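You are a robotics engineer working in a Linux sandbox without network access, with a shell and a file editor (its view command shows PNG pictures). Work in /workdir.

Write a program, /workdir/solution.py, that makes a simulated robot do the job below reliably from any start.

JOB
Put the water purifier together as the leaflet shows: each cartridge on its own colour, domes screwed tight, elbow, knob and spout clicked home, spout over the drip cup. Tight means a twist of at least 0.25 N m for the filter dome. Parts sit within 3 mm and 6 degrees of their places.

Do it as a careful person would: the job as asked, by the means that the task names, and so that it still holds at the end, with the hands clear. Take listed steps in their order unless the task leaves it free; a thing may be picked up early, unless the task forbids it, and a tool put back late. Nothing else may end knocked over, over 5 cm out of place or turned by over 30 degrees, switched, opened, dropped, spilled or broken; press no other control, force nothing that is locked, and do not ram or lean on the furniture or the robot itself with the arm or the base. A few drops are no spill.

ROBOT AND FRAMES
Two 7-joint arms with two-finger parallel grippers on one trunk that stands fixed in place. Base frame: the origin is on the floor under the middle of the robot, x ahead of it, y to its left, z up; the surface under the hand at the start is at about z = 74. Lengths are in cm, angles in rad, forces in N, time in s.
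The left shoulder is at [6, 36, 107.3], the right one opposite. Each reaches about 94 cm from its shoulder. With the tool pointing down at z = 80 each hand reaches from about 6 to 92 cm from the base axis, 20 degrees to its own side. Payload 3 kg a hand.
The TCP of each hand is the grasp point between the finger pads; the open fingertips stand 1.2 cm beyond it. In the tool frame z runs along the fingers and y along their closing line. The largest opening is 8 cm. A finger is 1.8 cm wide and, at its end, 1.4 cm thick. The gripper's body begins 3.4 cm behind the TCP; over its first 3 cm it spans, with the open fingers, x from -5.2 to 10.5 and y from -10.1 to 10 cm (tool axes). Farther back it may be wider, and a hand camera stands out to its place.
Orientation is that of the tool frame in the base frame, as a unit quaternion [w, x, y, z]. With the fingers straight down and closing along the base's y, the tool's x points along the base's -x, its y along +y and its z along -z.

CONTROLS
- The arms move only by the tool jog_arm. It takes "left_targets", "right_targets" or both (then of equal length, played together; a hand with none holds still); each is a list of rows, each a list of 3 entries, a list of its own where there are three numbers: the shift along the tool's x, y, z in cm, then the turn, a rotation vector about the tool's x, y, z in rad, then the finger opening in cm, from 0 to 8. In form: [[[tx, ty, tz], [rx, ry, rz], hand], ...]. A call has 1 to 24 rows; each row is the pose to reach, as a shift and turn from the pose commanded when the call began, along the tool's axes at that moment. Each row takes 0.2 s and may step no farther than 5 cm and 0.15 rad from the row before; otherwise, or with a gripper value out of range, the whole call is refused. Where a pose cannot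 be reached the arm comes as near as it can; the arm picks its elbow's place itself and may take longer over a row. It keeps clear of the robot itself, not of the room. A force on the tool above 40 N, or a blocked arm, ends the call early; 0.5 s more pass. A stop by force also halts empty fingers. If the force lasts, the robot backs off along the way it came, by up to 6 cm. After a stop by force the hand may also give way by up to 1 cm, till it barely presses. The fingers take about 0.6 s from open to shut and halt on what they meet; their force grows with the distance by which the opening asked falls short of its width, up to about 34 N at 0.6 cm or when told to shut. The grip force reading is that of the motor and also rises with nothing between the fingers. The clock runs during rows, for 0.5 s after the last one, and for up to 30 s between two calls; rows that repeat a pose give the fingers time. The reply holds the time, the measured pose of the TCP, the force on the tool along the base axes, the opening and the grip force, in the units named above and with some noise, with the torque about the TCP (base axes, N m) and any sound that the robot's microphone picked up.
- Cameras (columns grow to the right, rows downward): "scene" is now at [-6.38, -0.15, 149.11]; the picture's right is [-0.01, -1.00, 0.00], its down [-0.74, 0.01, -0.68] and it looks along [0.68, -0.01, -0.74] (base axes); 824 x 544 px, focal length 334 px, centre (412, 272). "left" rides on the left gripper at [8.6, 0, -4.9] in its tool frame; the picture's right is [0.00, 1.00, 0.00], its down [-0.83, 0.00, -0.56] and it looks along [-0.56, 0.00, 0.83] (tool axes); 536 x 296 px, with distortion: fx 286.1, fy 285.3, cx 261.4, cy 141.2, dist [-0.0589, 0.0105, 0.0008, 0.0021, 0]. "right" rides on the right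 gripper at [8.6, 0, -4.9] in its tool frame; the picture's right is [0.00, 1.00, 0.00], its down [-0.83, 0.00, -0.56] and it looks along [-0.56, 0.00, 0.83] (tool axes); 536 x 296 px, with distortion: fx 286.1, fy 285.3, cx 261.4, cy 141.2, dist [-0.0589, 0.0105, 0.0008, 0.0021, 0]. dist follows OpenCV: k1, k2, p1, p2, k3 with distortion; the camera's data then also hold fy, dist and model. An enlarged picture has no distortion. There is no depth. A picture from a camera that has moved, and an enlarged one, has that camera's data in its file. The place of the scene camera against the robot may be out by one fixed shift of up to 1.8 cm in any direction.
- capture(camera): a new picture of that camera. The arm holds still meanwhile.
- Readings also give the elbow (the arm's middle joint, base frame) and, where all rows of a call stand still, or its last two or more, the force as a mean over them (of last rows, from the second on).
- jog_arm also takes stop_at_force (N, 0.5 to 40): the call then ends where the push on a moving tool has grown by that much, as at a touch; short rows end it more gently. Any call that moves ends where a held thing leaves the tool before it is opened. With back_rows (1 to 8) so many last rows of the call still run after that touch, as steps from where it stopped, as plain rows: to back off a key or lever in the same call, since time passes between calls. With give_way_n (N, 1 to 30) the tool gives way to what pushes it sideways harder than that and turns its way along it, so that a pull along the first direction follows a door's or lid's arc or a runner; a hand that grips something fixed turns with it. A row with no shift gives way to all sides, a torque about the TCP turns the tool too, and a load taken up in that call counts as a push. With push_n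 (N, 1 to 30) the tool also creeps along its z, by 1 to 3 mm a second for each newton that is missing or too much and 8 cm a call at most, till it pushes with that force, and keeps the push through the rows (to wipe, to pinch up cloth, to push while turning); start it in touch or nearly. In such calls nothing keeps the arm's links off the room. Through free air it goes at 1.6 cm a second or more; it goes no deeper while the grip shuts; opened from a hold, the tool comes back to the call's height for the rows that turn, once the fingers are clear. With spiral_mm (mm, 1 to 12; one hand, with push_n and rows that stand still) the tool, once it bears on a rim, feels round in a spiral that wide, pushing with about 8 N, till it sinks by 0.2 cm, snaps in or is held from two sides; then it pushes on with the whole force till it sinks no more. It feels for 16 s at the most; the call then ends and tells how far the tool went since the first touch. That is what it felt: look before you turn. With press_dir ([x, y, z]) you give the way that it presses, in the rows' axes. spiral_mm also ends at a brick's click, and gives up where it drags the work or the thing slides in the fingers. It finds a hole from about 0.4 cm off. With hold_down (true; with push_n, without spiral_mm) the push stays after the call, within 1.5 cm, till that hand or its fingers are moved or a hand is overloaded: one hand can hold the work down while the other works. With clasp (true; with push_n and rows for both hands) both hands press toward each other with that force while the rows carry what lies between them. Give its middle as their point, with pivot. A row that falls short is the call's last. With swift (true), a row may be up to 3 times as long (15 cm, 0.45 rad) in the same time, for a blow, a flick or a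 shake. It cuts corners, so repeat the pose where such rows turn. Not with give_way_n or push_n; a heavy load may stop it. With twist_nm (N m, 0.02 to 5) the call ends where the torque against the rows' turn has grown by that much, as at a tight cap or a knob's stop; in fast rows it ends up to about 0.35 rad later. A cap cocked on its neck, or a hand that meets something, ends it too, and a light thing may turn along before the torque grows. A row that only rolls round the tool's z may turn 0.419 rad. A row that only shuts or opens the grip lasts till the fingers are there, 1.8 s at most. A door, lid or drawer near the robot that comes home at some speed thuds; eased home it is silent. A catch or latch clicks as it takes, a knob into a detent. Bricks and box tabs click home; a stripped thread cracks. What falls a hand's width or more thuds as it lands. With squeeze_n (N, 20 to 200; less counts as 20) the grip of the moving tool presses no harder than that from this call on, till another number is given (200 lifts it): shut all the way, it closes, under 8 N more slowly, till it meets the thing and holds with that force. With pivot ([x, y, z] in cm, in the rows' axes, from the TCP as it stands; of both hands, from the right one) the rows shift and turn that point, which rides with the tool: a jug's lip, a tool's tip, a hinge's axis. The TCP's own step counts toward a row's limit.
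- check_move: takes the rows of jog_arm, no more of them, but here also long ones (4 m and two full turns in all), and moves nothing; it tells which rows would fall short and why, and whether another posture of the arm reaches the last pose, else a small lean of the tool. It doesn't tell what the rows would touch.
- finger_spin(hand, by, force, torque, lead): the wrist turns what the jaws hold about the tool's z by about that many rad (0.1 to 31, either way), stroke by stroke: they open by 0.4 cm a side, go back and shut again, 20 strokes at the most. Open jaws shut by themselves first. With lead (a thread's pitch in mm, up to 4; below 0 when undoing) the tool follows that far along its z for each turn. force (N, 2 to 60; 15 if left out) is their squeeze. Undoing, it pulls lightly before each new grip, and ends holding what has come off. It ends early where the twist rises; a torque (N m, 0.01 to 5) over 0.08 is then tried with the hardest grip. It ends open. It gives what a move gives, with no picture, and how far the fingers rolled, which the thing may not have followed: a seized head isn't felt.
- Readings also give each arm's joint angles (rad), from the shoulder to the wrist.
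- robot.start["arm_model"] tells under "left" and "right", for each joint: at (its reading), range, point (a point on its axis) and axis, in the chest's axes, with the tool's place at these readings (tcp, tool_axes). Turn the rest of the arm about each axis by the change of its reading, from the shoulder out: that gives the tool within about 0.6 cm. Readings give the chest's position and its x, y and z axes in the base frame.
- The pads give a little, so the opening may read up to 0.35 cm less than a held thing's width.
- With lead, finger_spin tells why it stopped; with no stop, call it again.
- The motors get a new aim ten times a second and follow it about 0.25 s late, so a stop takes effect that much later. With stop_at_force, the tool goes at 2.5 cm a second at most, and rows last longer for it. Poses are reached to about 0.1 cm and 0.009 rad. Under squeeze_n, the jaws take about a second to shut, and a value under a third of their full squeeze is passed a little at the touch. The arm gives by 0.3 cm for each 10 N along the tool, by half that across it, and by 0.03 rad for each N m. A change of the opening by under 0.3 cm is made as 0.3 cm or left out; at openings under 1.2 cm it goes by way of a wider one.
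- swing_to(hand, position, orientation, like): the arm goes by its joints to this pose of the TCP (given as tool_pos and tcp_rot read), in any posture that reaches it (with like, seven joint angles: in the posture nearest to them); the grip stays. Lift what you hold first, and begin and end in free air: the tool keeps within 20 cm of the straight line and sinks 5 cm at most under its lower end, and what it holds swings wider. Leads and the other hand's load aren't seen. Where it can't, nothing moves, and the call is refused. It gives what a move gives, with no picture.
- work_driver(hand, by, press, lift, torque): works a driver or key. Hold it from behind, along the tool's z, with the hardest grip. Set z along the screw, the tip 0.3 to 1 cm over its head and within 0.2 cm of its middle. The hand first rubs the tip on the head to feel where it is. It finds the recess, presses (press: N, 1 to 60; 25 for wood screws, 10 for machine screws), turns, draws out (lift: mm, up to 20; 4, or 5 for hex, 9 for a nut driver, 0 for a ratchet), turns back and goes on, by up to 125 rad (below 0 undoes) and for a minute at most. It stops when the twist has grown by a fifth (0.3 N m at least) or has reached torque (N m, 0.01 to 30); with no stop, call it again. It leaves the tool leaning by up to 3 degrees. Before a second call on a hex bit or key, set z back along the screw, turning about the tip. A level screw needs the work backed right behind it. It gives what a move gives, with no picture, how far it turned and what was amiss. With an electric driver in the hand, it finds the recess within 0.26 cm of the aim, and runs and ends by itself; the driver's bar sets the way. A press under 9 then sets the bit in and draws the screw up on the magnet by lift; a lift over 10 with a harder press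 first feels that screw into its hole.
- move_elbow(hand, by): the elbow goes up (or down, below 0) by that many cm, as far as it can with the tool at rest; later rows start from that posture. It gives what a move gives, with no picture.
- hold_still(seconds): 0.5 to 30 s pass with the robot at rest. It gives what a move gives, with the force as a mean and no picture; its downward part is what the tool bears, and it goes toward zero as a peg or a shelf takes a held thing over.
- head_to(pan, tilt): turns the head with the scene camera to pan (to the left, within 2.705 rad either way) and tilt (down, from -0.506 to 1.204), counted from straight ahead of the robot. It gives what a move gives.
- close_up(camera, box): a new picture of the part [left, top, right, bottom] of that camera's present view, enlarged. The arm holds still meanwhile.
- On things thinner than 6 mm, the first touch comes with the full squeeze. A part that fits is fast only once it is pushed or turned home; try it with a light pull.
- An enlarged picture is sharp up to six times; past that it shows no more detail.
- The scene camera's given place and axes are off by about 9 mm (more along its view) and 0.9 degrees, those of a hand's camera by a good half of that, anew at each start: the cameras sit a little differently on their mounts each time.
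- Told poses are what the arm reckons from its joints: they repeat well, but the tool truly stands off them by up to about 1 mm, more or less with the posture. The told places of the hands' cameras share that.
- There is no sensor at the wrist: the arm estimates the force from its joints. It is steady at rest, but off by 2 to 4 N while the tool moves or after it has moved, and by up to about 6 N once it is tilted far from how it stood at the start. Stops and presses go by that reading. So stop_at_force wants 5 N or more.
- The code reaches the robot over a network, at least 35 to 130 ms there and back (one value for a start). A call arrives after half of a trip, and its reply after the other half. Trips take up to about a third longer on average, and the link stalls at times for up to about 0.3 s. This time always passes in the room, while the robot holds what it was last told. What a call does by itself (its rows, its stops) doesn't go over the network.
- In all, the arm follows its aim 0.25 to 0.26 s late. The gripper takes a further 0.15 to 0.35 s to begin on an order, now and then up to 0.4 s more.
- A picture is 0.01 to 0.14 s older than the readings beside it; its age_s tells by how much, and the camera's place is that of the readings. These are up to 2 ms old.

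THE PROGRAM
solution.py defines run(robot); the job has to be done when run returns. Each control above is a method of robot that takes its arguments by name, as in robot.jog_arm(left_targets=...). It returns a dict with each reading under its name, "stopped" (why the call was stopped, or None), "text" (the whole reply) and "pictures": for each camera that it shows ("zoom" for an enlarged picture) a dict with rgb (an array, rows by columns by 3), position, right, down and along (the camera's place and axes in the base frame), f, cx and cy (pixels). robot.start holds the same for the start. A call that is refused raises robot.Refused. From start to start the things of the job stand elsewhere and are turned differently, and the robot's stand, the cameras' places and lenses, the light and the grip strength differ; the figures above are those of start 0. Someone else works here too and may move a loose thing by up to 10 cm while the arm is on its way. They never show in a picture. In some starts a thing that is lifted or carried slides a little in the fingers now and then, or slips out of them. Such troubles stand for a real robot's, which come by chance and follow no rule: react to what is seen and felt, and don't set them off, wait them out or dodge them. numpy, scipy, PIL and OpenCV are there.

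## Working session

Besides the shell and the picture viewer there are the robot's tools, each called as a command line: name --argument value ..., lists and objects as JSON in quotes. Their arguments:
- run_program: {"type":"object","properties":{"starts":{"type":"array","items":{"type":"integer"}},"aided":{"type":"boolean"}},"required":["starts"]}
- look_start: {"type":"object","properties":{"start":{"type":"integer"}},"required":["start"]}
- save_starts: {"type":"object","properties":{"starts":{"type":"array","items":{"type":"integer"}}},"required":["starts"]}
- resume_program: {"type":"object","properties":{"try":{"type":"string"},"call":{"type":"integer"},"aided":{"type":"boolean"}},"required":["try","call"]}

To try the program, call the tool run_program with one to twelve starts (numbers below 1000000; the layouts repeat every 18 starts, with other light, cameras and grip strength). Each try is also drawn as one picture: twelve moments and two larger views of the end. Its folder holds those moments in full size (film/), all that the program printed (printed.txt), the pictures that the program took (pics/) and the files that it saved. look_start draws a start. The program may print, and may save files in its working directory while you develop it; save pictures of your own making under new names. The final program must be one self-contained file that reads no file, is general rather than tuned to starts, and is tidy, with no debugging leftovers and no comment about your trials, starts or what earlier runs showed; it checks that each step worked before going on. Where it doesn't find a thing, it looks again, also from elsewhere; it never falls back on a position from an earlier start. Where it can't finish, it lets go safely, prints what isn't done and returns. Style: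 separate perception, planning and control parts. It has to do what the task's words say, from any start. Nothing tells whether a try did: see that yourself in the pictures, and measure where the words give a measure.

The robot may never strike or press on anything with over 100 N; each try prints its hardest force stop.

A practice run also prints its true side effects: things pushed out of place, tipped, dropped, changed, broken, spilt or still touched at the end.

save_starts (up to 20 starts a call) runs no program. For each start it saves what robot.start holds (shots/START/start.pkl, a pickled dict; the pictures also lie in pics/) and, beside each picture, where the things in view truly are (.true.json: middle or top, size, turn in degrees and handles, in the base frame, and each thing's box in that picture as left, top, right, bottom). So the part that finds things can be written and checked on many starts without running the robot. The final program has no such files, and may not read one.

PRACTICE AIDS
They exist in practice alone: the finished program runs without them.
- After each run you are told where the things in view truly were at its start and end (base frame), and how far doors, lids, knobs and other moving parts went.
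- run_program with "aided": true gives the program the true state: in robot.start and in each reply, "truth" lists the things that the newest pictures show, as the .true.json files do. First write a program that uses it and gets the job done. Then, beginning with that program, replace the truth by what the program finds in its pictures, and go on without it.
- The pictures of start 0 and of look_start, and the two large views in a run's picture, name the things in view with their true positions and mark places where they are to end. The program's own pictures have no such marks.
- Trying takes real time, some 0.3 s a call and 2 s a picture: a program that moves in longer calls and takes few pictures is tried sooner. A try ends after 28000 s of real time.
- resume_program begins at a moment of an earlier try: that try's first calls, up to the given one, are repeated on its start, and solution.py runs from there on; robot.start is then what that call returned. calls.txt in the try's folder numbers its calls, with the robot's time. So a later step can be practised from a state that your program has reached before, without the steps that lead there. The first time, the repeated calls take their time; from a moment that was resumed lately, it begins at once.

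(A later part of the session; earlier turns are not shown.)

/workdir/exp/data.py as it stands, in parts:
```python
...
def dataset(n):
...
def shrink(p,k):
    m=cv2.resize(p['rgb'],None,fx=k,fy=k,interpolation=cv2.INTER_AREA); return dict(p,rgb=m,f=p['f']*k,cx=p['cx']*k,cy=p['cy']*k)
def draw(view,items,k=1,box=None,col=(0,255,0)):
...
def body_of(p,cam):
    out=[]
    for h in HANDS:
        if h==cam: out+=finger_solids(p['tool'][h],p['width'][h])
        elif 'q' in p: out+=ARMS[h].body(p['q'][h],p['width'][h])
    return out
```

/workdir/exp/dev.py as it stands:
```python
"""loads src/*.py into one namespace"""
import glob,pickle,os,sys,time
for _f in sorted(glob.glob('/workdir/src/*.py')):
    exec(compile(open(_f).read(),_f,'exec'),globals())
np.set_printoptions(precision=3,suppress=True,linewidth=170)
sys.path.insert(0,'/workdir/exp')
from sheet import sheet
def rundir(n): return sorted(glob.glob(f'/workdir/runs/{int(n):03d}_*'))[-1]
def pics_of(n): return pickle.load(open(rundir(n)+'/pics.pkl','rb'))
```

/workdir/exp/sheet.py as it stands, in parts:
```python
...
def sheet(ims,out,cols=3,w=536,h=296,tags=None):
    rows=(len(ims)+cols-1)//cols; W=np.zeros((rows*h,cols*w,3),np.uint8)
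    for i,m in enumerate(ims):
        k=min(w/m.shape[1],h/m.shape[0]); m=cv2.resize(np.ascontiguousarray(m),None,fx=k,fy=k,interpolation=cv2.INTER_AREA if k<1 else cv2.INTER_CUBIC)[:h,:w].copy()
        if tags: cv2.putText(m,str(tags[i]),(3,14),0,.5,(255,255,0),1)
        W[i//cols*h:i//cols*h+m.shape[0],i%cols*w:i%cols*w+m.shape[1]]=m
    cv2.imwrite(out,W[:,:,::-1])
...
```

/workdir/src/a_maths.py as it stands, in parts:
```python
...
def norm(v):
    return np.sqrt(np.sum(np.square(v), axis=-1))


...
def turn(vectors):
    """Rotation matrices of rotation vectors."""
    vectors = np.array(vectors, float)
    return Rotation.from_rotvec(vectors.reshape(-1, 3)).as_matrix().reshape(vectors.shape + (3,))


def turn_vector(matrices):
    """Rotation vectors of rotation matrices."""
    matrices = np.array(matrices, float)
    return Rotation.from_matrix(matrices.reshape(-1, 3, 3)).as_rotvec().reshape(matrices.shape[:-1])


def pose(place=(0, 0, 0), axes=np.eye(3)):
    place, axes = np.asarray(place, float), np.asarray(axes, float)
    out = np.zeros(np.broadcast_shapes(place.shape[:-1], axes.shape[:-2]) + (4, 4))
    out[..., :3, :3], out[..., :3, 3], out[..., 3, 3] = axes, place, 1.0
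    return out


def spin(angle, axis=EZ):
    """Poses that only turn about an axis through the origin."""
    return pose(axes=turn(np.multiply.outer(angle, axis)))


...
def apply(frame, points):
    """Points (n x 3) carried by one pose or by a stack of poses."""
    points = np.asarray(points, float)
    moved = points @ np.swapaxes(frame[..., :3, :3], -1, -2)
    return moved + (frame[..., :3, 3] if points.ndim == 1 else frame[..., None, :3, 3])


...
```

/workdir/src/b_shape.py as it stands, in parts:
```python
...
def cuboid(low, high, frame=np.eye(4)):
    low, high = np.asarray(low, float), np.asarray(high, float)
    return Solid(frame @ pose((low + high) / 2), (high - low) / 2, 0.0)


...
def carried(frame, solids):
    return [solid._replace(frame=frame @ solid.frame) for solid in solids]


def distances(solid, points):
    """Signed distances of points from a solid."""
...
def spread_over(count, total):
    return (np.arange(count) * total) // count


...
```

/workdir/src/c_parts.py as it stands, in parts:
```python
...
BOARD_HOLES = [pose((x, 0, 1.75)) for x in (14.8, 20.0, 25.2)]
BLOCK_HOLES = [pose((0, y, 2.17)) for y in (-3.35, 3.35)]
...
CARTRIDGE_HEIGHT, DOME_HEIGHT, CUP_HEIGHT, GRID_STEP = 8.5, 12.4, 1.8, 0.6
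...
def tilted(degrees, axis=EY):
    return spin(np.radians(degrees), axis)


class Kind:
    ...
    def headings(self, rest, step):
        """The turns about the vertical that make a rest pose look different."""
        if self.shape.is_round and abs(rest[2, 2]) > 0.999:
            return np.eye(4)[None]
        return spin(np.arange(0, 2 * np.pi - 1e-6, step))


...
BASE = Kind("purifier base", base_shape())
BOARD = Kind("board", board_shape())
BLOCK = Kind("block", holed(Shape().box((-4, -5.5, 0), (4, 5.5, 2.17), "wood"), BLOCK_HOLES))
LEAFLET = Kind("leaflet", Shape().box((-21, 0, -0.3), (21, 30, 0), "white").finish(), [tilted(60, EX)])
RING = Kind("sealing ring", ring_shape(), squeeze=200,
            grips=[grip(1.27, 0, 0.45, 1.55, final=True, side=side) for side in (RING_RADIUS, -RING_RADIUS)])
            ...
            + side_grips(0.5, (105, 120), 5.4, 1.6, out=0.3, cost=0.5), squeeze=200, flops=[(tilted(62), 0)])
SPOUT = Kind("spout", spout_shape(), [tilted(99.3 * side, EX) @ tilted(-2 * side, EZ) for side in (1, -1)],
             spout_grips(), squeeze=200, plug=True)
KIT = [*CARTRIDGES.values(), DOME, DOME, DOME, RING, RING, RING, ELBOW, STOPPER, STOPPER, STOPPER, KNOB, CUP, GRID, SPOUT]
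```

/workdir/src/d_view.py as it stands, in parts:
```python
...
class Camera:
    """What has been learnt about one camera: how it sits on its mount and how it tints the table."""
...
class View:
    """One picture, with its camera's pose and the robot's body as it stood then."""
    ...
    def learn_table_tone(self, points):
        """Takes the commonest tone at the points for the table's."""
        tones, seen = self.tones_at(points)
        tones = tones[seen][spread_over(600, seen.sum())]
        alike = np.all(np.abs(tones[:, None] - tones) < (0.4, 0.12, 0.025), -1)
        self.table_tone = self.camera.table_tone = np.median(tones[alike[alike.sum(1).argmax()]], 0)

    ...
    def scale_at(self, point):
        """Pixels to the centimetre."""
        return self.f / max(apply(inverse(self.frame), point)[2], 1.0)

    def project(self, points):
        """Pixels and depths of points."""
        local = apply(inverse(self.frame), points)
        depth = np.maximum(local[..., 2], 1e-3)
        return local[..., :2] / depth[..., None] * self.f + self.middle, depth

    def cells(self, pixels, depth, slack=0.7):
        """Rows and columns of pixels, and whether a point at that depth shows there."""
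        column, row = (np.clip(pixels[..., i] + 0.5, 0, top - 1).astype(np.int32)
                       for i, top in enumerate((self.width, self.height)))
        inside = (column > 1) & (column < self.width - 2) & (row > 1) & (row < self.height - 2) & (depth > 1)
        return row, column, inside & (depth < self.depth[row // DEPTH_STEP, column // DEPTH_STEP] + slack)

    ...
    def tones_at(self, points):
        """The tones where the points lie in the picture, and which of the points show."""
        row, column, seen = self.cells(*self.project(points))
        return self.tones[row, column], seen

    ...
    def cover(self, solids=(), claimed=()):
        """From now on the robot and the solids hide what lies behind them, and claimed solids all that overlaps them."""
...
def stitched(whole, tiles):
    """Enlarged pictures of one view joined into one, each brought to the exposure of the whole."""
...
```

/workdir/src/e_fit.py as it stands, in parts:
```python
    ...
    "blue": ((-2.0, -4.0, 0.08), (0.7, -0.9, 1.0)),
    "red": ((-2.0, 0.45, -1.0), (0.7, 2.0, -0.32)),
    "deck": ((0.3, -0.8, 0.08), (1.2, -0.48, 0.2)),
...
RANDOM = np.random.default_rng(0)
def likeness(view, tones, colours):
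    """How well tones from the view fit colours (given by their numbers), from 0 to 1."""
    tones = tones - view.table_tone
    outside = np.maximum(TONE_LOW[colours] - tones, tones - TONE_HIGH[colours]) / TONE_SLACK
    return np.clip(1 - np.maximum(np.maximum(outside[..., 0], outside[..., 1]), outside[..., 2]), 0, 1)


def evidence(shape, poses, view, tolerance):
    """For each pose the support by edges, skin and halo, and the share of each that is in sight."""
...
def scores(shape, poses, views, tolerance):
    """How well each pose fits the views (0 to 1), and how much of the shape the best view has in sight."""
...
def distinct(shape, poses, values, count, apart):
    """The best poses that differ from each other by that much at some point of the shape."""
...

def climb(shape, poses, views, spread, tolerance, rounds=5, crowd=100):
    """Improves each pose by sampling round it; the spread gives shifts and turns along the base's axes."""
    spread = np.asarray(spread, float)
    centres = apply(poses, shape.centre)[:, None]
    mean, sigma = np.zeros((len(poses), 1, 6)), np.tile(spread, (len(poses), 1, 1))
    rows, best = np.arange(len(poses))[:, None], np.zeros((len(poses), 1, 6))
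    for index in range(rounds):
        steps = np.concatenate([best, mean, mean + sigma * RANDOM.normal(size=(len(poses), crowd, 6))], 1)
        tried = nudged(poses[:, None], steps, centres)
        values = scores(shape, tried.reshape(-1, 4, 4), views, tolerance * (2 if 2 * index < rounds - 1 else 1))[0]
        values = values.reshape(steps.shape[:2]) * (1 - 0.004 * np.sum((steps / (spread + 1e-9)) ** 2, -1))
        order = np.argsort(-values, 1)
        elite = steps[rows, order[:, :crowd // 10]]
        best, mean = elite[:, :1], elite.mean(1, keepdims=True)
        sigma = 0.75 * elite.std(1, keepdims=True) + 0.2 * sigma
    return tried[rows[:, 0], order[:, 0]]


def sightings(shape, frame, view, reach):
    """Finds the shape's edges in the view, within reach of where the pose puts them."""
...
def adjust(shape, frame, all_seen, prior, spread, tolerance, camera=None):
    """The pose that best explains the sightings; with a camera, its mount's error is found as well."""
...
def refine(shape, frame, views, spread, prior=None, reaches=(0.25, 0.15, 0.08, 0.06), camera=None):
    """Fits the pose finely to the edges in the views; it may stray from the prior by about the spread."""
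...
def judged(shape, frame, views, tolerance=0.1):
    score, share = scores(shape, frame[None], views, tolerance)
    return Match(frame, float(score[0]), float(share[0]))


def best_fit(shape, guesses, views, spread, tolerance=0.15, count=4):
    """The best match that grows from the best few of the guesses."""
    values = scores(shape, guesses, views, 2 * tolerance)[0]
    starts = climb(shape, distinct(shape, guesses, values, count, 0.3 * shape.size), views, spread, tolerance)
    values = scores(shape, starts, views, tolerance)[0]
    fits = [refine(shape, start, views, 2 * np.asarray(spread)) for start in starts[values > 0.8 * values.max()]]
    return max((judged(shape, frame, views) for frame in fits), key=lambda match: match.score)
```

View /workdir/pics/s.png

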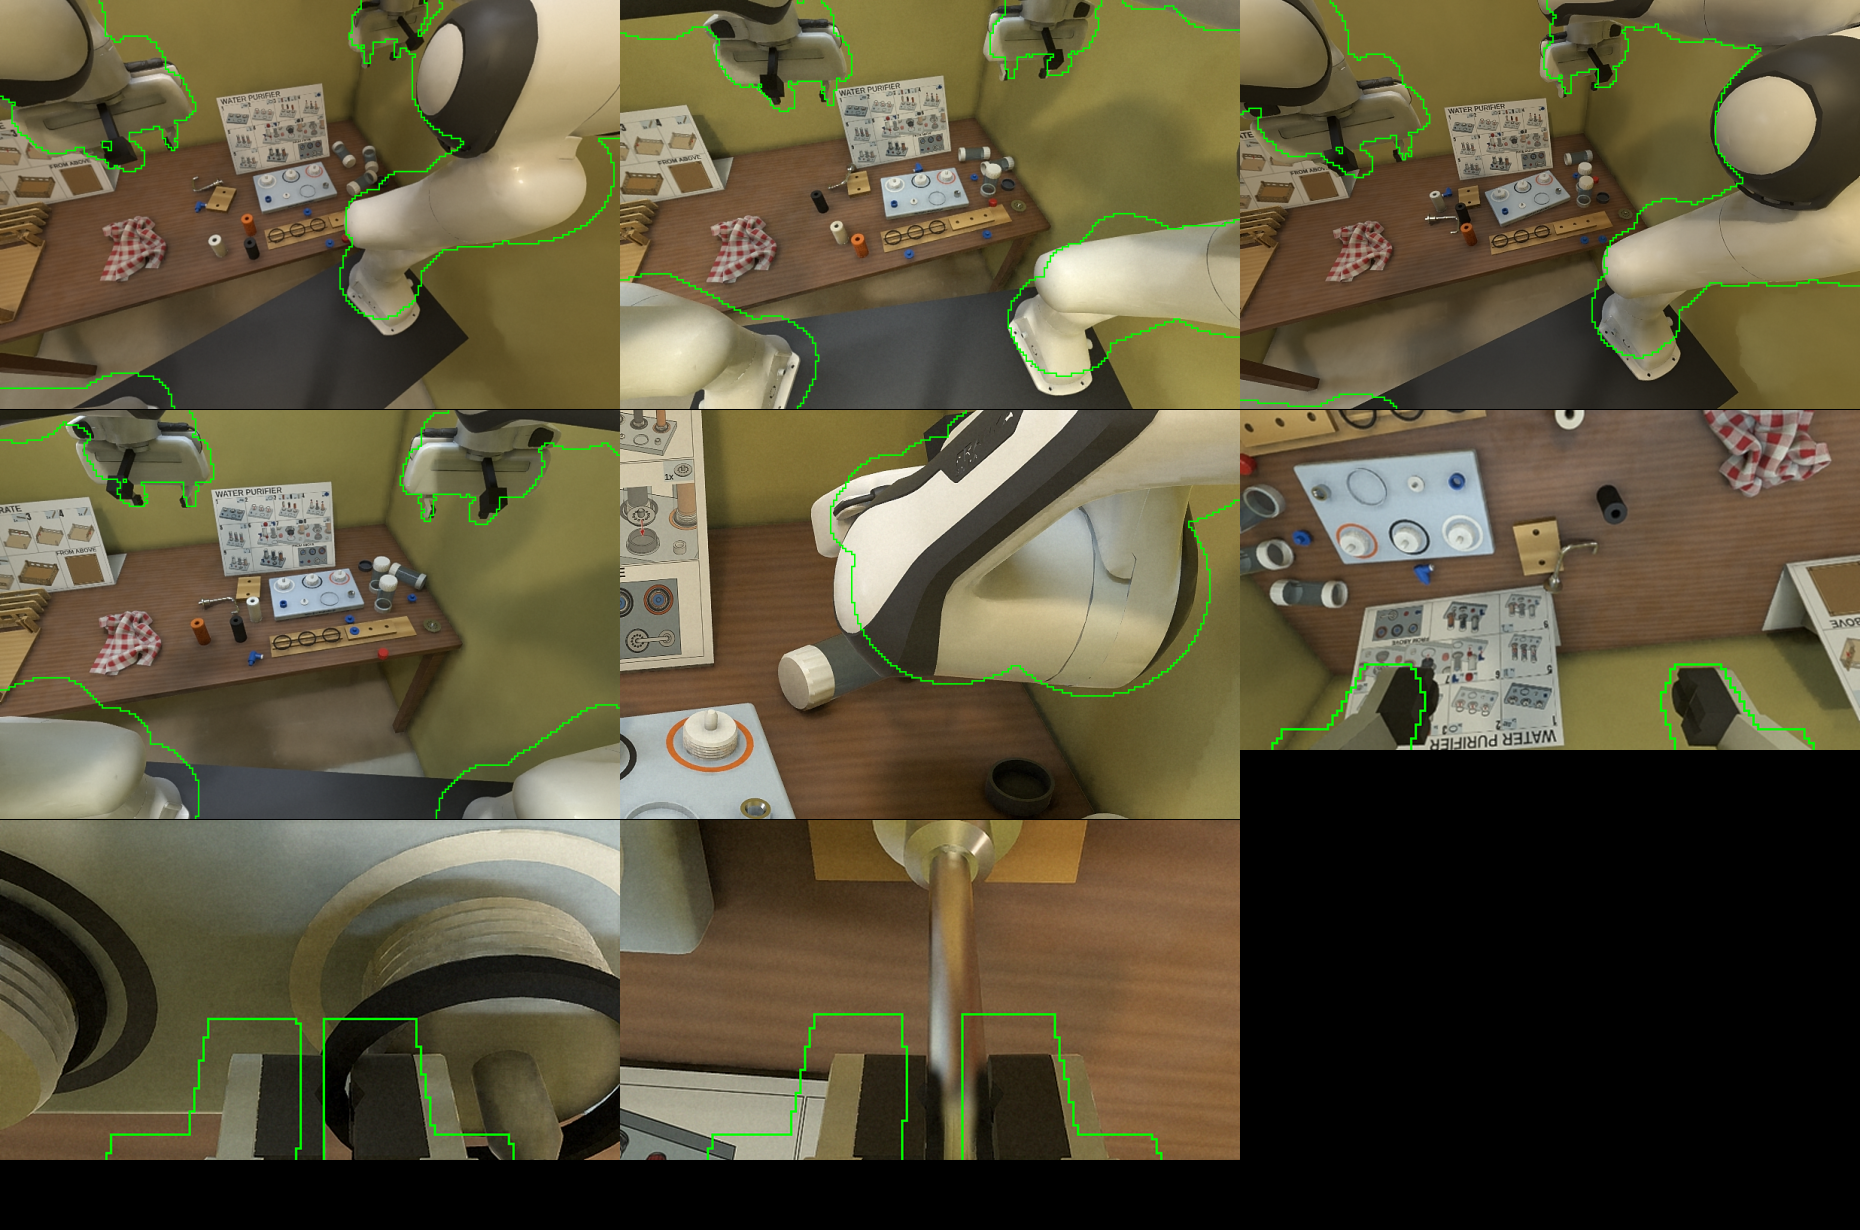

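```bash
cd /workdir && python3 - <<'E'
p='src/c_parts.py'; s=open(p).read()
s=s.replace("[tilted(99.3 * side, EX) @ tilted(-2 * side, EZ) for side in (1, -1)]","[tilted(99, EX), tilted(-99, EX)]")
open(p,'w').write(s)
p='src/e_fit.py'; s=open(p).read()
s=s.replace("def climb(shape, poses, views, spread, tolerance, rounds=5, crowd=100):","def climb(shape, poses, views, spread, tolerances, crowd=100):")
s=s.replace("    for index in range(rounds):\n","    for tolerance in tolerances:\n").replace("tolerance * (2 if 2 * index < rounds - 1 else 1))[0]","tolerance)[0]")
s=s[:s.index("def best_fit")]+'''def best_fit(shape, guesses, views, spread, count=4):
    """The best match that grows from the best few of the guesses, which may be off by the spread."""
    coarse = max(1.2 * spread[0], 0.15)
    values = scores(shape, guesses, views, coarse)[0]
    tolerances = np.geomspace(coarse, 0.12, 5 if coarse < 0.6 else 7)
    starts = climb(shape, distinct(shape, guesses, values, count, 0.3 * shape.size), views, spread, tolerances)
    values = scores(shape, starts, views, 0.12)[0]
    fits = [refine(shape, start, views, 1.5 * np.asarray(spread)) for start in starts[values >= 0.8 * values.max()]]
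    return max((judged(shape, frame, views) for frame in fits), key=lambda match: match.score)
'''
open(p,'w').write(s)
E
cat > src/g_world.py <<'E'
# ======================================================================================
# Perception: what is known of the table and the things on it
# ======================================================================================

SURE, LIKELY = 0.55, 0.36      # scores of a match


class Thing:
    """A part or a fixture at its pose."""

    def __init__(self, kind, frame):
        self.kind, self.pose = kind, frame
        self.home = None           # once it is fitted: its pose on the base

    @property
    def solids(self):
        return carried(self.pose, self.kind.shape.solids)

    @property
    def centre(self):
        return apply(self.pose, self.kind.shape.centre)


def flat_grid(low, high, step, z=0.0):
    x, y = np.meshgrid(*(np.arange(low[i], high[i] + 1e-6, step) for i in (0, 1)), indexing="ij")
    return np.stack([x, y, np.full_like(x, z)], -1)


class World:
    def __init__(self):
        self.things = []
        self.table, self.table_bounds = pose((0, 0, TABLE_Z)), np.array([(20.0, -85.0), (115.0, 70.0)])
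        self.walls, self.clutter = [], []

    def all_of(self, *kinds):
        return [thing for thing in self.things if thing.kind in kinds]

    def the(self, kind):
        return next(iter(self.all_of(kind)), None)

    @property
    def parts(self):
        return self.all_of(*KIT)

    def missing(self):
        """The kinds of the kit, as often as a part of that kind is still to be found."""
        return [kind for index, kind in enumerate(KIT) if KIT[:index + 1].count(kind) > len(self.all_of(kind))]

    def solids(self, *without):
        return [solid for thing in self.things if thing not in without for solid in thing.solids]

    def obstacles(self, *without):
        """All that the robot has to keep clear of, but the table top."""
        return self.solids(*without) + self.walls + self.clutter

    def table_top(self):
        return cuboid((self.table_bounds[0, 0] - 3, -200, -30), (200, 200, 0), self.table)

    def ceiling(self, *without):
        """The height of the tallest part."""
        tops = [apply(thing.pose, thing.kind.shape.hull)[:, 2].max() for thing in self.parts if thing not in without]
        return max(tops + [TABLE_Z + DOME_HEIGHT])

    def holes(self):
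        return [thing.pose @ hole for kind, holes in ((BOARD, BOARD_HOLES), (BLOCK, BLOCK_HOLES))
                for thing in self.all_of(kind) for hole in holes]

    def table_points(self, step, margin=0.0):
        grid = flat_grid(self.table_bounds[0] + margin, self.table_bounds[1] - margin, step)
        return apply(self.table, grid.reshape(-1, 3))

    def top_points(self, step):
        """Points on the fixtures' tops and just round them."""
        tops = [apply(thing.pose, flat_grid(low - 1.2, high + 1.2, step, high[2]).reshape(-1, 3))
                for thing in self.all_of(BASE, BOARD, BLOCK) for low, high in thing.kind.shape.boxes]
        return np.vstack(tops + [np.zeros((0, 3))])

    def overlap(self, kind, frames, *without):
        """How deep the inside of a part at these poses reaches into the known things."""
        inside = [solid.frame[:3, 3] for solid in kind.shape.solids if solid.frame[2, 3] > 0]
        points = apply(frames, kind.shape.hull if kind is RING else np.array(inside))
        others = [thing for thing in self.things if thing not in without and thing.kind is not RING]
        depths = [-distances(solid, points).min(-1) for thing in others for solid in thing.solids]
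        return np.max(depths + [np.zeros(frames.shape[:-2])], 0)


def colour_mask(view, colours):
    """How much each cell of the view's depth map looks like one of the colours."""
    tones = view.tones[1::2, 1::2]
    return np.max([likeness(view, tones, colour) for colour in colours], 0)


def rough_guesses(kind, view, spots, step, count=1500):
    """The rest poses on the spots at which the view has most of the kind's colours."""
    shape = kind.shape
    scale = view.scale_at(spots.mean(0)) / 2
    mask = colour_mask(view, set(shape.skin[:, 3].astype(int)))
    mask = cv2.dilate(mask, np.ones((int(0.8 * step * scale) + 1,) * 2, np.uint8))
    amount = cv2.blur(mask, (int(1.5 * shape.size * scale) + 1,) * 2)
    probes, found = shape.skin[spread_over(12, len(shape.skin)), :3], []
    for rest in kind.rests:
        row, column, _ = view.cells(*view.project(spots + apply(rest, shape.centre)))
        near = spots[amount[row // 2 - 1, column // 2 - 1] > 0.08]
        for frame in kind.headings(rest, min(0.3, 1.6 * step / shape.size)) @ rest:
            row, column, seen = view.cells(*view.project(near[:, None] + apply(frame, probes)))
            values = np.where(seen, mask[row // 2 - 1, column // 2 - 1], 0.4).mean(1) * (seen.mean(1) > 0.3)
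            found.append((values[values > 0.5], near[values > 0.5], frame))
    values = np.concatenate([values for values, _, _ in found])
    frames = np.concatenate([pose(places) @ frame for _, places, frame in found])
    best = np.argsort(-values - 0.15 * RANDOM.random(len(values)))
    return frames[best[:8 * count]]


def fixture_spread(kind):
    step = 0.08 * kind.shape.size
    return np.array([0.6 * step, 0.6 * step, 0.03, 0, 0, 0.07])


def find_fixture(world, kind, view):
    """Looks for the base, the leaflet or a piece of wood, and enters it."""
    view.cover(claimed=[solid for thing in world.things if thing.kind not in KIT for solid in thing.solids])
    spots, base = world.table_points(max(0.08 * kind.shape.size, 0.6)), world.the(BASE)
    if base is not None:
        spots = spots[norm(spots - base.centre) < 45]
    guesses = rough_guesses(kind, view, spots, 0.08 * kind.shape.size)
    if len(guesses):
        match = best_fit(kind.shape, guesses, [view], fixture_spread(kind), count=6)
        print(f"   {kind.name} {match.score:.2f} {match.share:.2f}")  # DEV
        if match.score > 0.3:
            world.things.append(Thing(kind, match.pose))
    return world.the(kind)


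def find_table(world, view):
    """Fits the table's outline. Walls are taken to stand along its edges, but for the front one."""
    grid = flat_grid((5, -110), (135, 90), 0.5, TABLE_Z).reshape(-1, 3)
    tones, seen = view.cover(claimed=world.solids()).tones_at(grid)
    worth = np.where(seen, likeness(view, tones, COLOURS.index("table")) - 0.4, -0.02)

    def outline(heading):
        places = grid[:, :2] @ turn(heading * EZ)[:2, :2]
        bounds, total = np.array([(45.0, -15.0), (75.0, 25.0)]), 0
        for axis in (0, 1, 0, 1):
            within = (places[:, 1 - axis] > bounds[0, 1 - axis]) & (places[:, 1 - axis] < bounds[1, 1 - axis])
            sums = np.cumsum(np.bincount(((places[within, axis] + 200) * 4).astype(int), worth[within], 1600))
            last = np.argmax(sums - np.minimum.accumulate(sums))
            first = np.argmin(sums[:last + 1])
            bounds[:, axis], total = np.array([first + 1, last + 1]) / 4 - 200, sums[last] - sums[first]
        return total, heading, bounds

    heading = max(outline(heading)[:2] for heading in np.arange(-0.6, 0.6, 0.04))[1]
    _, heading, bounds = max((outline(heading + change) for change in np.arange(-0.04, 0.04, 0.004)), key=lambda o: o[0])
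    world.table, world.table_bounds = pose((0, 0, TABLE_Z)) @ spin(heading), bounds
    (_, right), (back, left) = bounds
    world.walls = [cuboid((-100, right - 30, -30), (back + 30, right, 150), world.table),
                   cuboid((back, right - 30, -30), (back + 30, left + 100, 150), world.table)]


def part_spread(kind, shift=0.3):
    sway = min(0.12, 0.35 / kind.shape.size)
    return np.array([shift, shift, 0.15, sway, sway, 0.15])


def find_parts(world, view, kinds=None):
    """Looks for the parts that are missing, the clearest first, and enters them."""
    step, base = 0.5, world.the(BASE)
    spots = np.vstack([world.table_points(step, -1.0), world.top_points(step)])
    spots = spots[(norm(spots - base.centre) < 70) & (np.abs(view.project(spots)[0] - (view.width / 2, view.height / 2))
                                                      < (0.6 * view.width, 0.7 * view.height)).all(1)]
    if not len(spots):
        return
    guesses = {}
    for least in (SURE, (SURE + LIKELY) / 2, LIKELY):
        for kind in world.missing():
            view.cover(world.solids(*world.parts) + world.walls,
                       [solid for part in world.parts if part.kind is not RING for solid in part.solids])
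            if kind not in guesses:
                frames = [rough_guesses(kind, view, spots, step)]
                frames += [hole @ kind.headings(tilted(90), 0.12) for hole in world.holes() * kind.plug]
                frames = np.concatenate(frames)
                values = scores(kind.shape, frames, [view], 0.4)[0] if len(frames) else np.zeros(0)
                guesses[kind] = frames[np.argsort(-values)[:1500]]
            frames = guesses[kind][world.overlap(kind, guesses[kind]) < 0.3]
            for other in world.all_of(kind):
                frames = frames[norm(apply(frames, kind.shape.centre) - other.centre) > 2.0]
            if len(frames):
                match = best_fit(kind.shape, frames, [view], part_spread(kind), count=5)
                print(f"   {kind.name} {match.score:.2f} {match.share:.2f}", apply(match.pose, kind.shape.centre).round(1))  # DEV
                if match.score > least and match.share > 0.4 and world.overlap(kind, match.pose) < 0.5:
                    world.things.append(Thing(kind, match.pose))


def find_clutter(world, view):
    """Wraps in boxes what else lies on the table."""
    step = 1.0
    grid = flat_grid(world.table_bounds[0] + 2, world.table_bounds[1] + (-2, 30), step)
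    tones, seen = view.cover(claimed=world.solids()).tones_at(apply(world.table, grid))
    foreign = (seen & (likeness(view, tones, COLOURS.index("table")) < 0.3)).astype(np.uint8)
    foreign = cv2.morphologyEx(cv2.morphologyEx(foreign, cv2.MORPH_CLOSE, np.ones((3, 3), np.uint8)),
                               cv2.MORPH_OPEN, np.ones((6, 6), np.uint8))
    count, labels = cv2.connectedComponents(foreign)
    world.clutter = []
    for label in range(1, count):
        points = grid[labels == label]
        height = 5.0 if len(points) * step ** 2 < 1000 else 28.0
        for front in np.arange(points[:, 0].min(), points[:, 0].max(), 10):
            strip = points[(points[:, 0] >= front) & (points[:, 0] <= front + 10)]
            world.clutter.append(cuboid(strip.min(0) - (1, 1, 0), strip.max(0) + (0, 0, height), world.table))
E
cat > exp/v6.py <<'E'
"survey on the dataset"
from data import *
import io,contextlib
NAME={'sediment cartridge':'white cartridge','carbon cartridge':'black cartridge','mineral cartridge':'orange cartridge','cartridge stopper':'stopper','curved spout':'spout'}
def survey(n,verbose=False):
    w,tiles,hands,truth=dataset(n); B=[t for t in truth if t['name']=='purifier base'][0]; TB=pose(B['centre'][:2]+[74])@spin(np.radians(B['yaw']))
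    log=io.StringIO(); t0=time.time()
    with contextlib.redirect_stdout(sys.stdout if verbose else log):
        cam=Camera(1.2,.02); W=World(); v0=View(w,cam,body_of(w,'scene')); v0.learn_table_tone(flat_grid((40,-35),(85,35),1,74).reshape(-1,3))
        b=find_fixture(W,BASE,v0); m=stitched(w,tiles); v=View(shrink(m,1300/m['f']),cam,body_of(w,'scene'))
        M=best_fit(BASE.shape,b.pose[None],[v],[.4,.4,.5,.01,.01,.02],count=1); e=norm(b.pose[:3,3]-TB[:3,3])
        adjust(BASE.shape,TB,[sightings(BASE.shape,M.pose,v,.1)],TB,np.zeros(6),3,cam); b.pose=refine(BASE.shape,TB,[v],[.02,.02,0,0,0,.005],camera=cam)
        v0=View(w,cam,body_of(w,'scene')); find_fixture(W,LEAFLET,v0); find_table(W,v0); find_fixture(W,BOARD,v); find_fixture(W,BLOCK,v); t1=time.time()
        find_parts(W,v); find_clutter(W,v0)
    t2=time.time(); bad=[]
    for t in truth:
        nm=NAME.get(t['name'],t['name']); c=[x for x in W.things if x.kind.name==nm or nm.endswith(x.kind.name)]
        d=min([norm((x.centre-t['centre'])[:2]) for x in c]+[99])
        if d>.6: bad.append((nm,round(d,1)))
    sc=[float(l.split()[-2]) for l in log.getvalue().split('\n')[:4] if l]
    print(n,'t %.0f+%.0f'%(t1-t0,t2-t1),'base %.1f'%e,sc,'tab %.1f'%np.degrees(turn_vector(W.table[:3,:3])[2]),W.table_bounds.ravel(),'missing',[k.name for k in W.missing()],bad)
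    return W,v,v0,log.getvalue()
if __name__=='__main__':
    ns=eval(sys.argv[1]); ims=[]; out={}
    for n in ns:
        W,v,v0,log=survey(n,len(ns)==1); open(f'/tmp/log{n}.txt','w').write(log)
        uv=v.project(apply(W.the(BASE).pose,[(-50,-26,0),(38,-26,0),(-50,22,8),(38,22,8)]))[0]
        ims.append(draw(v,[(t.kind.shape,t.pose) for t in W.things],1,[*uv.min(0),*uv.max(0)]))
        pickle.dump(dict(things=[(t.kind.name,t.pose) for t in W.things],table=W.table,bounds=W.table_bounds,walls=[tuple(s) for s in W.walls],clutter=[tuple(s) for s in W.clutter]),open(f'/workdir/exp/world{n}.pkl','wb'))
    sheet(ims,sys.argv[2] if len(sys.argv)>2 else '/workdir/pics/s.png',min(2,len(ims)),980 if len(ims)>1 else 1500,440 if len(ims)>1 else 700,list(ns))
E
cd exp && OMP_NUM_THREADS=1 OPENBLAS_NUM_THREADS=1 python3 v6.py "[2]"
```

```text
   purifier base 0.34 1.00
   leaflet 0.69 0.79
   board 0.37 1.00
   block 0.41 1.00
   white cartridge 0.23 1.00 [93.1  6.8 75.9]
   black cartridge 0.64 1.00 [55.2  6.6 78.4]
   orange cartridge 0.68 1.00 [67.  14.5 78.3]
   filter dome 0.44 1.00 [ 64.9 -43.3  76.9]
   filter dome 0.44 1.00 [ 64.9 -43.3  76.9]
   filter dome 0.44 1.00 [ 64.8 -43.3  77. ]
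   sealing ring 0.61 1.00 [ 49.5 -18.7  76.1]
   sealing ring 0.56 1.00 [ 50.6 -11.3  75.7]
   sealing ring 0.55 1.00 [51.4 -3.9 75.8]
   hose elbow 0.09 1.00 [93.1  2.5 74.9]
   stopper 0.69 1.00 [42.9 -4.  75.3]
   stopper 0.50 1.00 [ 40.8 -41.3  75.2]
   stopper 0.51 1.00 [ 54.2 -25.6  75.4]
   knob 0.35 1.00 [ 44.3 -25.4  75.4]
   drip cup 0.65 1.00 [ 61.3 -53.2  74.7]
   drip grid 0.65 1.00 [ 37.8 -49.7  75.2]
   spout 0.32 1.00 [75.   3.9 80.9]
   white cartridge 0.24 1.00 [93.2  6.8 75.8]
   filter dome 0.44 1.00 [ 64.9 -43.3  76.9]
   filter dome 0.43 1.00 [ 64.9 -43.3  76.9]
   filter dome 0.44 1.00 [ 64.9 -43.3  76.9]
   hose elbow 0.09 1.00 [93.2  2.5 74.8]
   stopper 0.51 1.00 [ 40.7 -41.3  75.3]
   stopper 0.49 1.00 [ 54.1 -25.6  75.4]
   knob 0.30 1.00 [ 44.2 -25.4  75.7]
   spout 0.32 1.00 [74.9  3.9 81. ]
   white cartridge 0.23 1.00 [93.2  6.8 75.8]
   filter dome 0.45 1.00 [ 64.9 -43.3  76.9]
   filter dome 0.24 1.00 [90.9  2.  76.7]
   filter dome 0.23 1.00 [90.8  2.  76.7]
   hose elbow 0.09 1.00 [93.   2.5 75. ]
   knob 0.32 1.00 [ 44.1 -25.4  75.6]
   spout 0.31 1.00 [74.9  3.9 81. ]
2 t 4+11 base 2.1 [] tab -4.6 [ 39.5  -53.25 104.5   75.75] missing ['white cartridge', 'filter dome', 'filter dome', 'hose elbow', 'knob', 'spout'] [('white cartridge', 99), ('drip grid', np.float64(1.0)), ('filter dome', np.float64(19.9)), ('filter dome', np.float64(13.7)), ('hose elbow', 99)]
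```

View /workdir/pics/s.png

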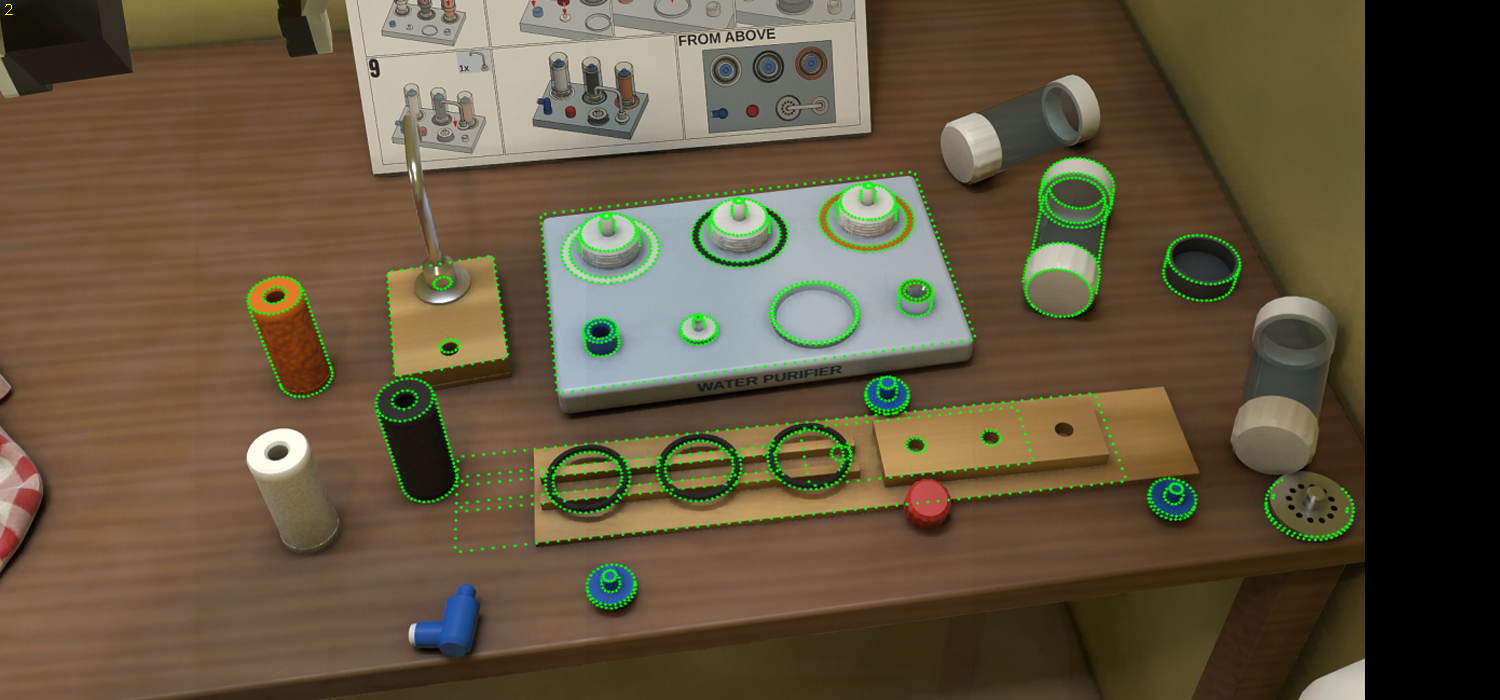

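```bash
cd /workdir/exp && export OMP_NUM_THREADS=1 OPENBLAS_NUM_THREADS=1 && cat > v7.py <<'E'
from v6 import *
PAL=np.array([(255,255,255),(70,70,70),(255,140,0),(50,90,255),(255,0,0),(150,220,255),(220,180,90),(0,200,0),(255,0,255),(255,255,0),(150,80,40)])
def classes(v):
    L=np.stack([likeness(v,v.tones,c)*(0.9 if COLOURS[c] in('metal','glass','felt') else 1) for c in range(len(COLOURS))]); return (PAL[L.argmax(0)]*L.max(0)[...,None]).astype(np.uint8)
if __name__=='__main__':
  ims=[]
  for n in (2,7):
    W,v,v0,log=survey(n); ims+=[draw(v0,[(t.kind.shape,t.pose) for t in W.things],2),classes(v0),classes(v)]
  sheet(ims,'/workdir/pics/s.png',3,660,436)
E
python3 v7.py
```

```text
2 t 4+11 base 2.1 [0.34, 0.69, 0.37, 0.41] tab -4.6 [ 39.5  -53.25 104.5   75.75] missing ['white cartridge', 'filter dome', 'filter dome', 'hose elbow', 'knob', 'spout'] [('white cartridge', 99), ('drip grid', np.float64(1.0)), ('filter dome', np.float64(19.9)), ('filter dome', np.float64(13.7)), ('hose elbow', 99)]
7 t 4+11 base 0.9 [0.34, 0.77, 0.74, 0.44] tab -8.3 [ 32.5  -55.   101.75  74.25] missing ['white cartridge', 'filter dome', 'hose elbow', 'spout'] [('white cartridge', 99), ('drip grid', np.float64(0.9)), ('filter dome', np.float64(9.1)), ('hose elbow', 99)]
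```

View /workdir/pics/s.png

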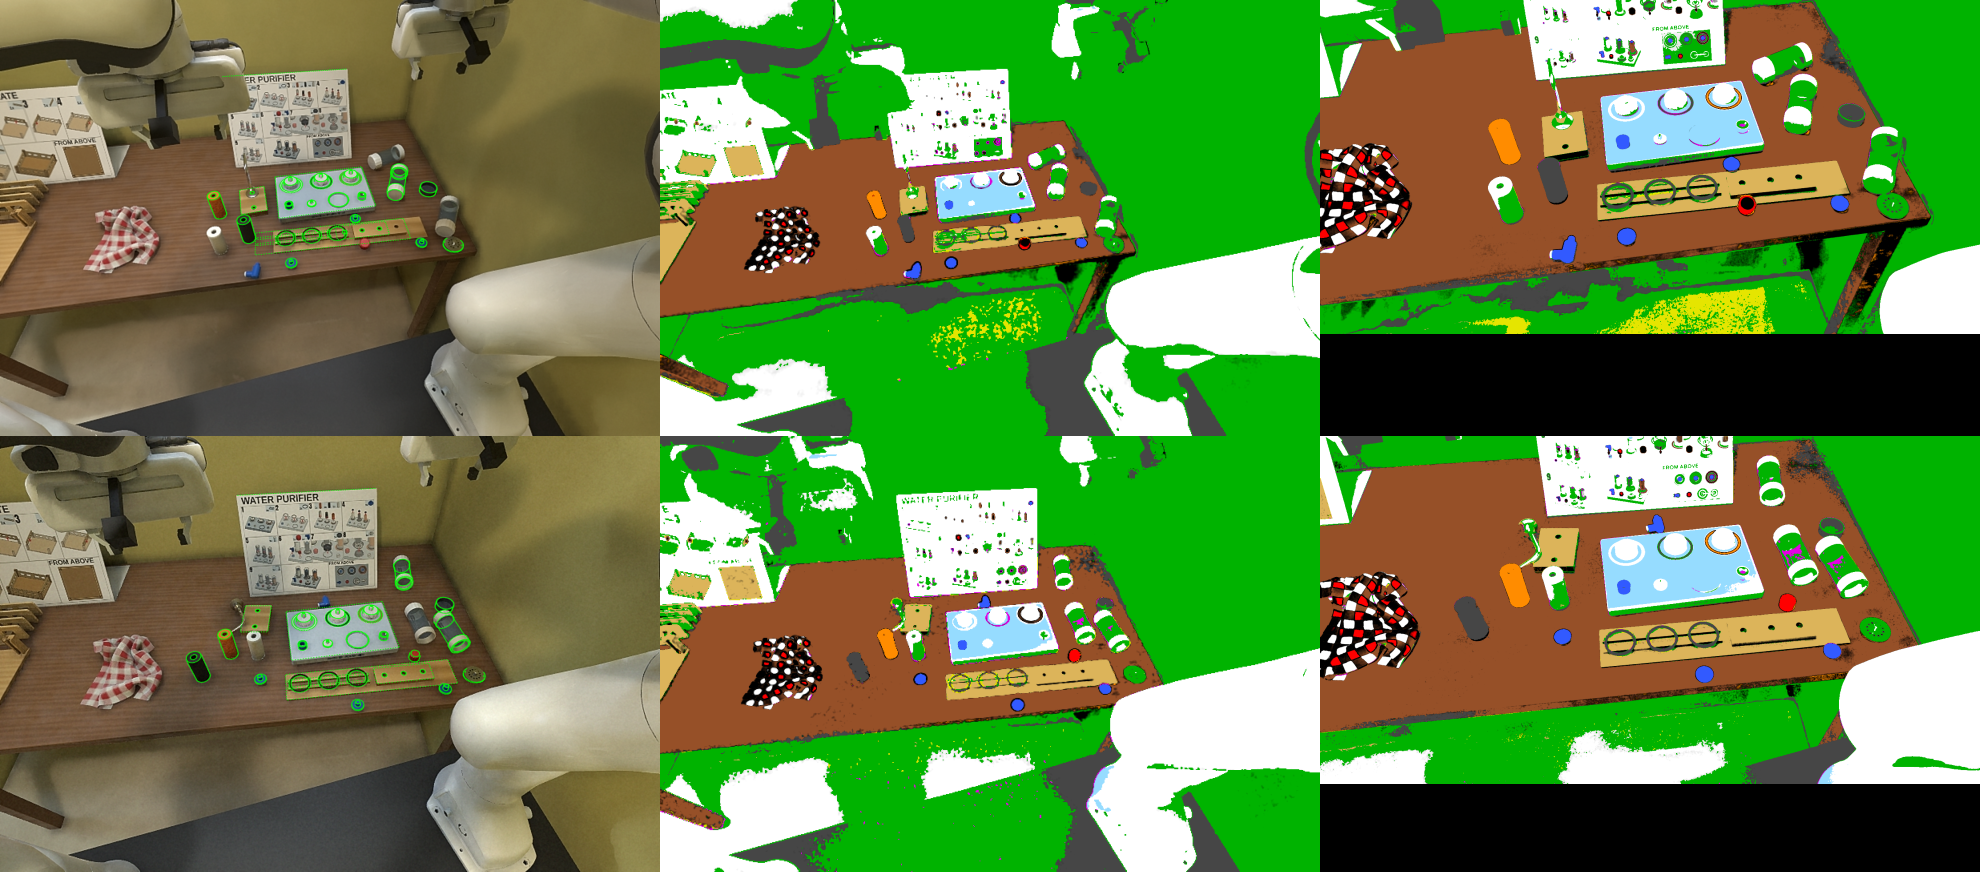

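```bash
cd /workdir && export OMP_NUM_THREADS=1 OPENBLAS_NUM_THREADS=1 && python3 - <<'E'
p='src/e_fit.py'; s=open(p).read()
s=s.replace('"red": ((-2.0, 0.45, -1.0), (0.7, 2.0, -0.32))','"red": ((-2.0, 0.3, -1.0), (0.7, 2.0, -0.26))')
s=s.replace("count, 0.3 * shape.size), views","count, 0.6 + 0.1 * shape.size), views")
open(p,'w').write(s)
p='src/g_world.py'; s=open(p).read()
s=s.replace('''0.08 * kind.shape.size)
    if len(guesses):''','''0.08 * kind.shape.size)
    if kind is LEAFLET:
        guesses = guesses[guesses[:, 0, 2] < -0.5]
    if len(guesses):''')
s=s.replace('''def part_spread(kind, shift=0.3):
    sway = min(0.12, 0.35 / kind.shape.size)
    return np.array([shift, shift, 0.15, sway, sway, 0.15])
''','''def resting_fit(kind, guesses, views, count=4):
    """The best match near the rest poses; the part is taken to lean on something only if that fits much better."""
    sway = min(0.2, 0.6 / kind.shape.size)
    flat = best_fit(kind.shape, guesses, views, (0.3, 0.3, 0.02, 0.1 * sway, 0.1 * sway, 0.12), count)
    if flat.score < 0.2:
        return flat
    leaning = best_fit(kind.shape, flat.pose[None], views, (0.25, 0.25, 0.2, sway, sway, 0.1))
    return leaning if leaning.score > 1.12 * flat.score else flat
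''')
s=s.replace("best_fit(kind.shape, frames, [view], part_spread(kind), count=5)","resting_fit(kind, frames, [view], 6)")
open(p,'w').write(s)
E
cd exp; python3 v6.py "[2]" | cut -c1-250; python3 -c "
import pickle;print(pickle.load(open('world2.pkl','rb'))['things'][1])"
```

```text
   purifier base 0.34 1.00
   leaflet 0.43 0.84
   board 0.50 1.00
   block 0.41 1.00
   white cartridge 0.41 1.00 [52.7 14.5 78.3]
   black cartridge 0.65 1.00 [55.3  6.6 78.3]
   orange cartridge 0.68 1.00 [67.  14.6 78.3]
   filter dome 0.50 1.00 [ 78.3 -44.3  76.8]
   filter dome 0.50 1.00 [ 78.3 -44.3  76.8]
   filter dome 0.50 1.00 [ 78.3 -44.3  76.8]
   sealing ring 0.58 1.00 [ 49.8 -18.8  75.8]
   sealing ring 0.56 1.00 [ 50.6 -11.3  75.7]
   sealing ring 0.56 1.00 [51.5 -3.9 75.7]
   hose elbow 0.64 1.00 [43.2  6.3 75. ]
   stopper 0.69 1.00 [42.8 -4.  75.3]
   stopper 0.52 1.00 [ 40.7 -41.3  75.3]
   stopper 0.49 1.00 [ 40.7 -41.3  75.3]
   knob 0.48 1.00 [ 44.  -25.2  75.5]
   drip cup 0.63 1.00 [ 61.2 -53.1  74.9]
   drip grid 0.48 1.00 [ 38.5 -50.4  75.1]
   spout 0.32 1.00 [74.9  3.9 81.1]
   white cartridge 0.53 1.00 [52.9 14.5 78.5]
   filter dome 0.50 1.00 [ 78.3 -44.3  76.8]
   filter dome 0.44 1.00 [ 65.  -43.4  76.8]
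   filter dome 0.44 1.00 [ 65.  -43.4  76.8]
   stopper 0.49 1.00 [ 40.7 -41.3  75.3]
   stopper 0.47 1.00 [ 54.2 -25.6  75.3]
   knob 0.29 1.00 [ 44.1 -25.4  75.5]
   drip grid 0.47 1.00 [ 38.5 -50.3  75.1]
   spout 0.32 1.00 [74.8  3.9 81.1]
   filter dome 0.44 1.00 [ 65.  -43.4  76.8]
   filter dome 0.38 0.96 [ 47.  -52.2  76.8]
   knob 0.47 1.00 [ 44.1 -25.3  75.6]
   spout 0.32 1.00 [74.9  3.9 81.1]
2 t 4+12 base 2.0 [] tab -4.6 [ 39.5  -53.25 108.    75.75] missing ['spout'] []
('leaflet', array([[-1.11587396e-01,  4.96877313e-01, -8.60616749e-01,
         8.63803761e+01],
       [-9.93754624e-01, -5.57936960e-02,  9.66375203e-02,
        -1.24939828e+01],
       [ 2.14889959e-09,  8.66025403e-01,  5.00000001e-01,
         7.41869948e+01],
       [ 0.00000000e+00,  0.00000000e+00,  0.00000000e+00,
         1.00000000e+00]]))
```

```bash
cd /workdir/exp && export OMP_NUM_THREADS=1 OPENBLAS_NUM_THREADS=1 && cat > v8.py <<'E'
from v6 import *
W,v,v0,log=survey(int(sys.argv[1])); ims=[]
ims.append(draw(v0,[(t.kind.shape,t.pose) for t in W.all_of(LEAFLET)],3,[250,40,500,240]))
for t in W.things:
    if t.kind is LEAFLET: continue
    c=v.project(t.centre)[0]; r=t.kind.shape.size*v.scale_at(t.centre)*1.15; k=165/r
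    m=draw(v,[(t.kind.shape,t.pose)],k,[*(c-r),*(c+r)]); v.cover(W.solids(t))
    e=evidence(t.kind.shape,t.pose[None],v,.1); cv2.putText(m,str((e[0,0]/e[1,0]).round(2)),(5,320),0,.6,(255,255,0),1); ims.append(m)
sheet(ims,'/workdir/pics/s.png',6,330,330)
E
python3 v8.py 2
```

```text
2 t 4+11 base 2.0 [0.34, 0.43, 0.5, 0.41] tab -4.6 [ 39.5  -53.25 108.    75.75] missing ['spout'] []
```

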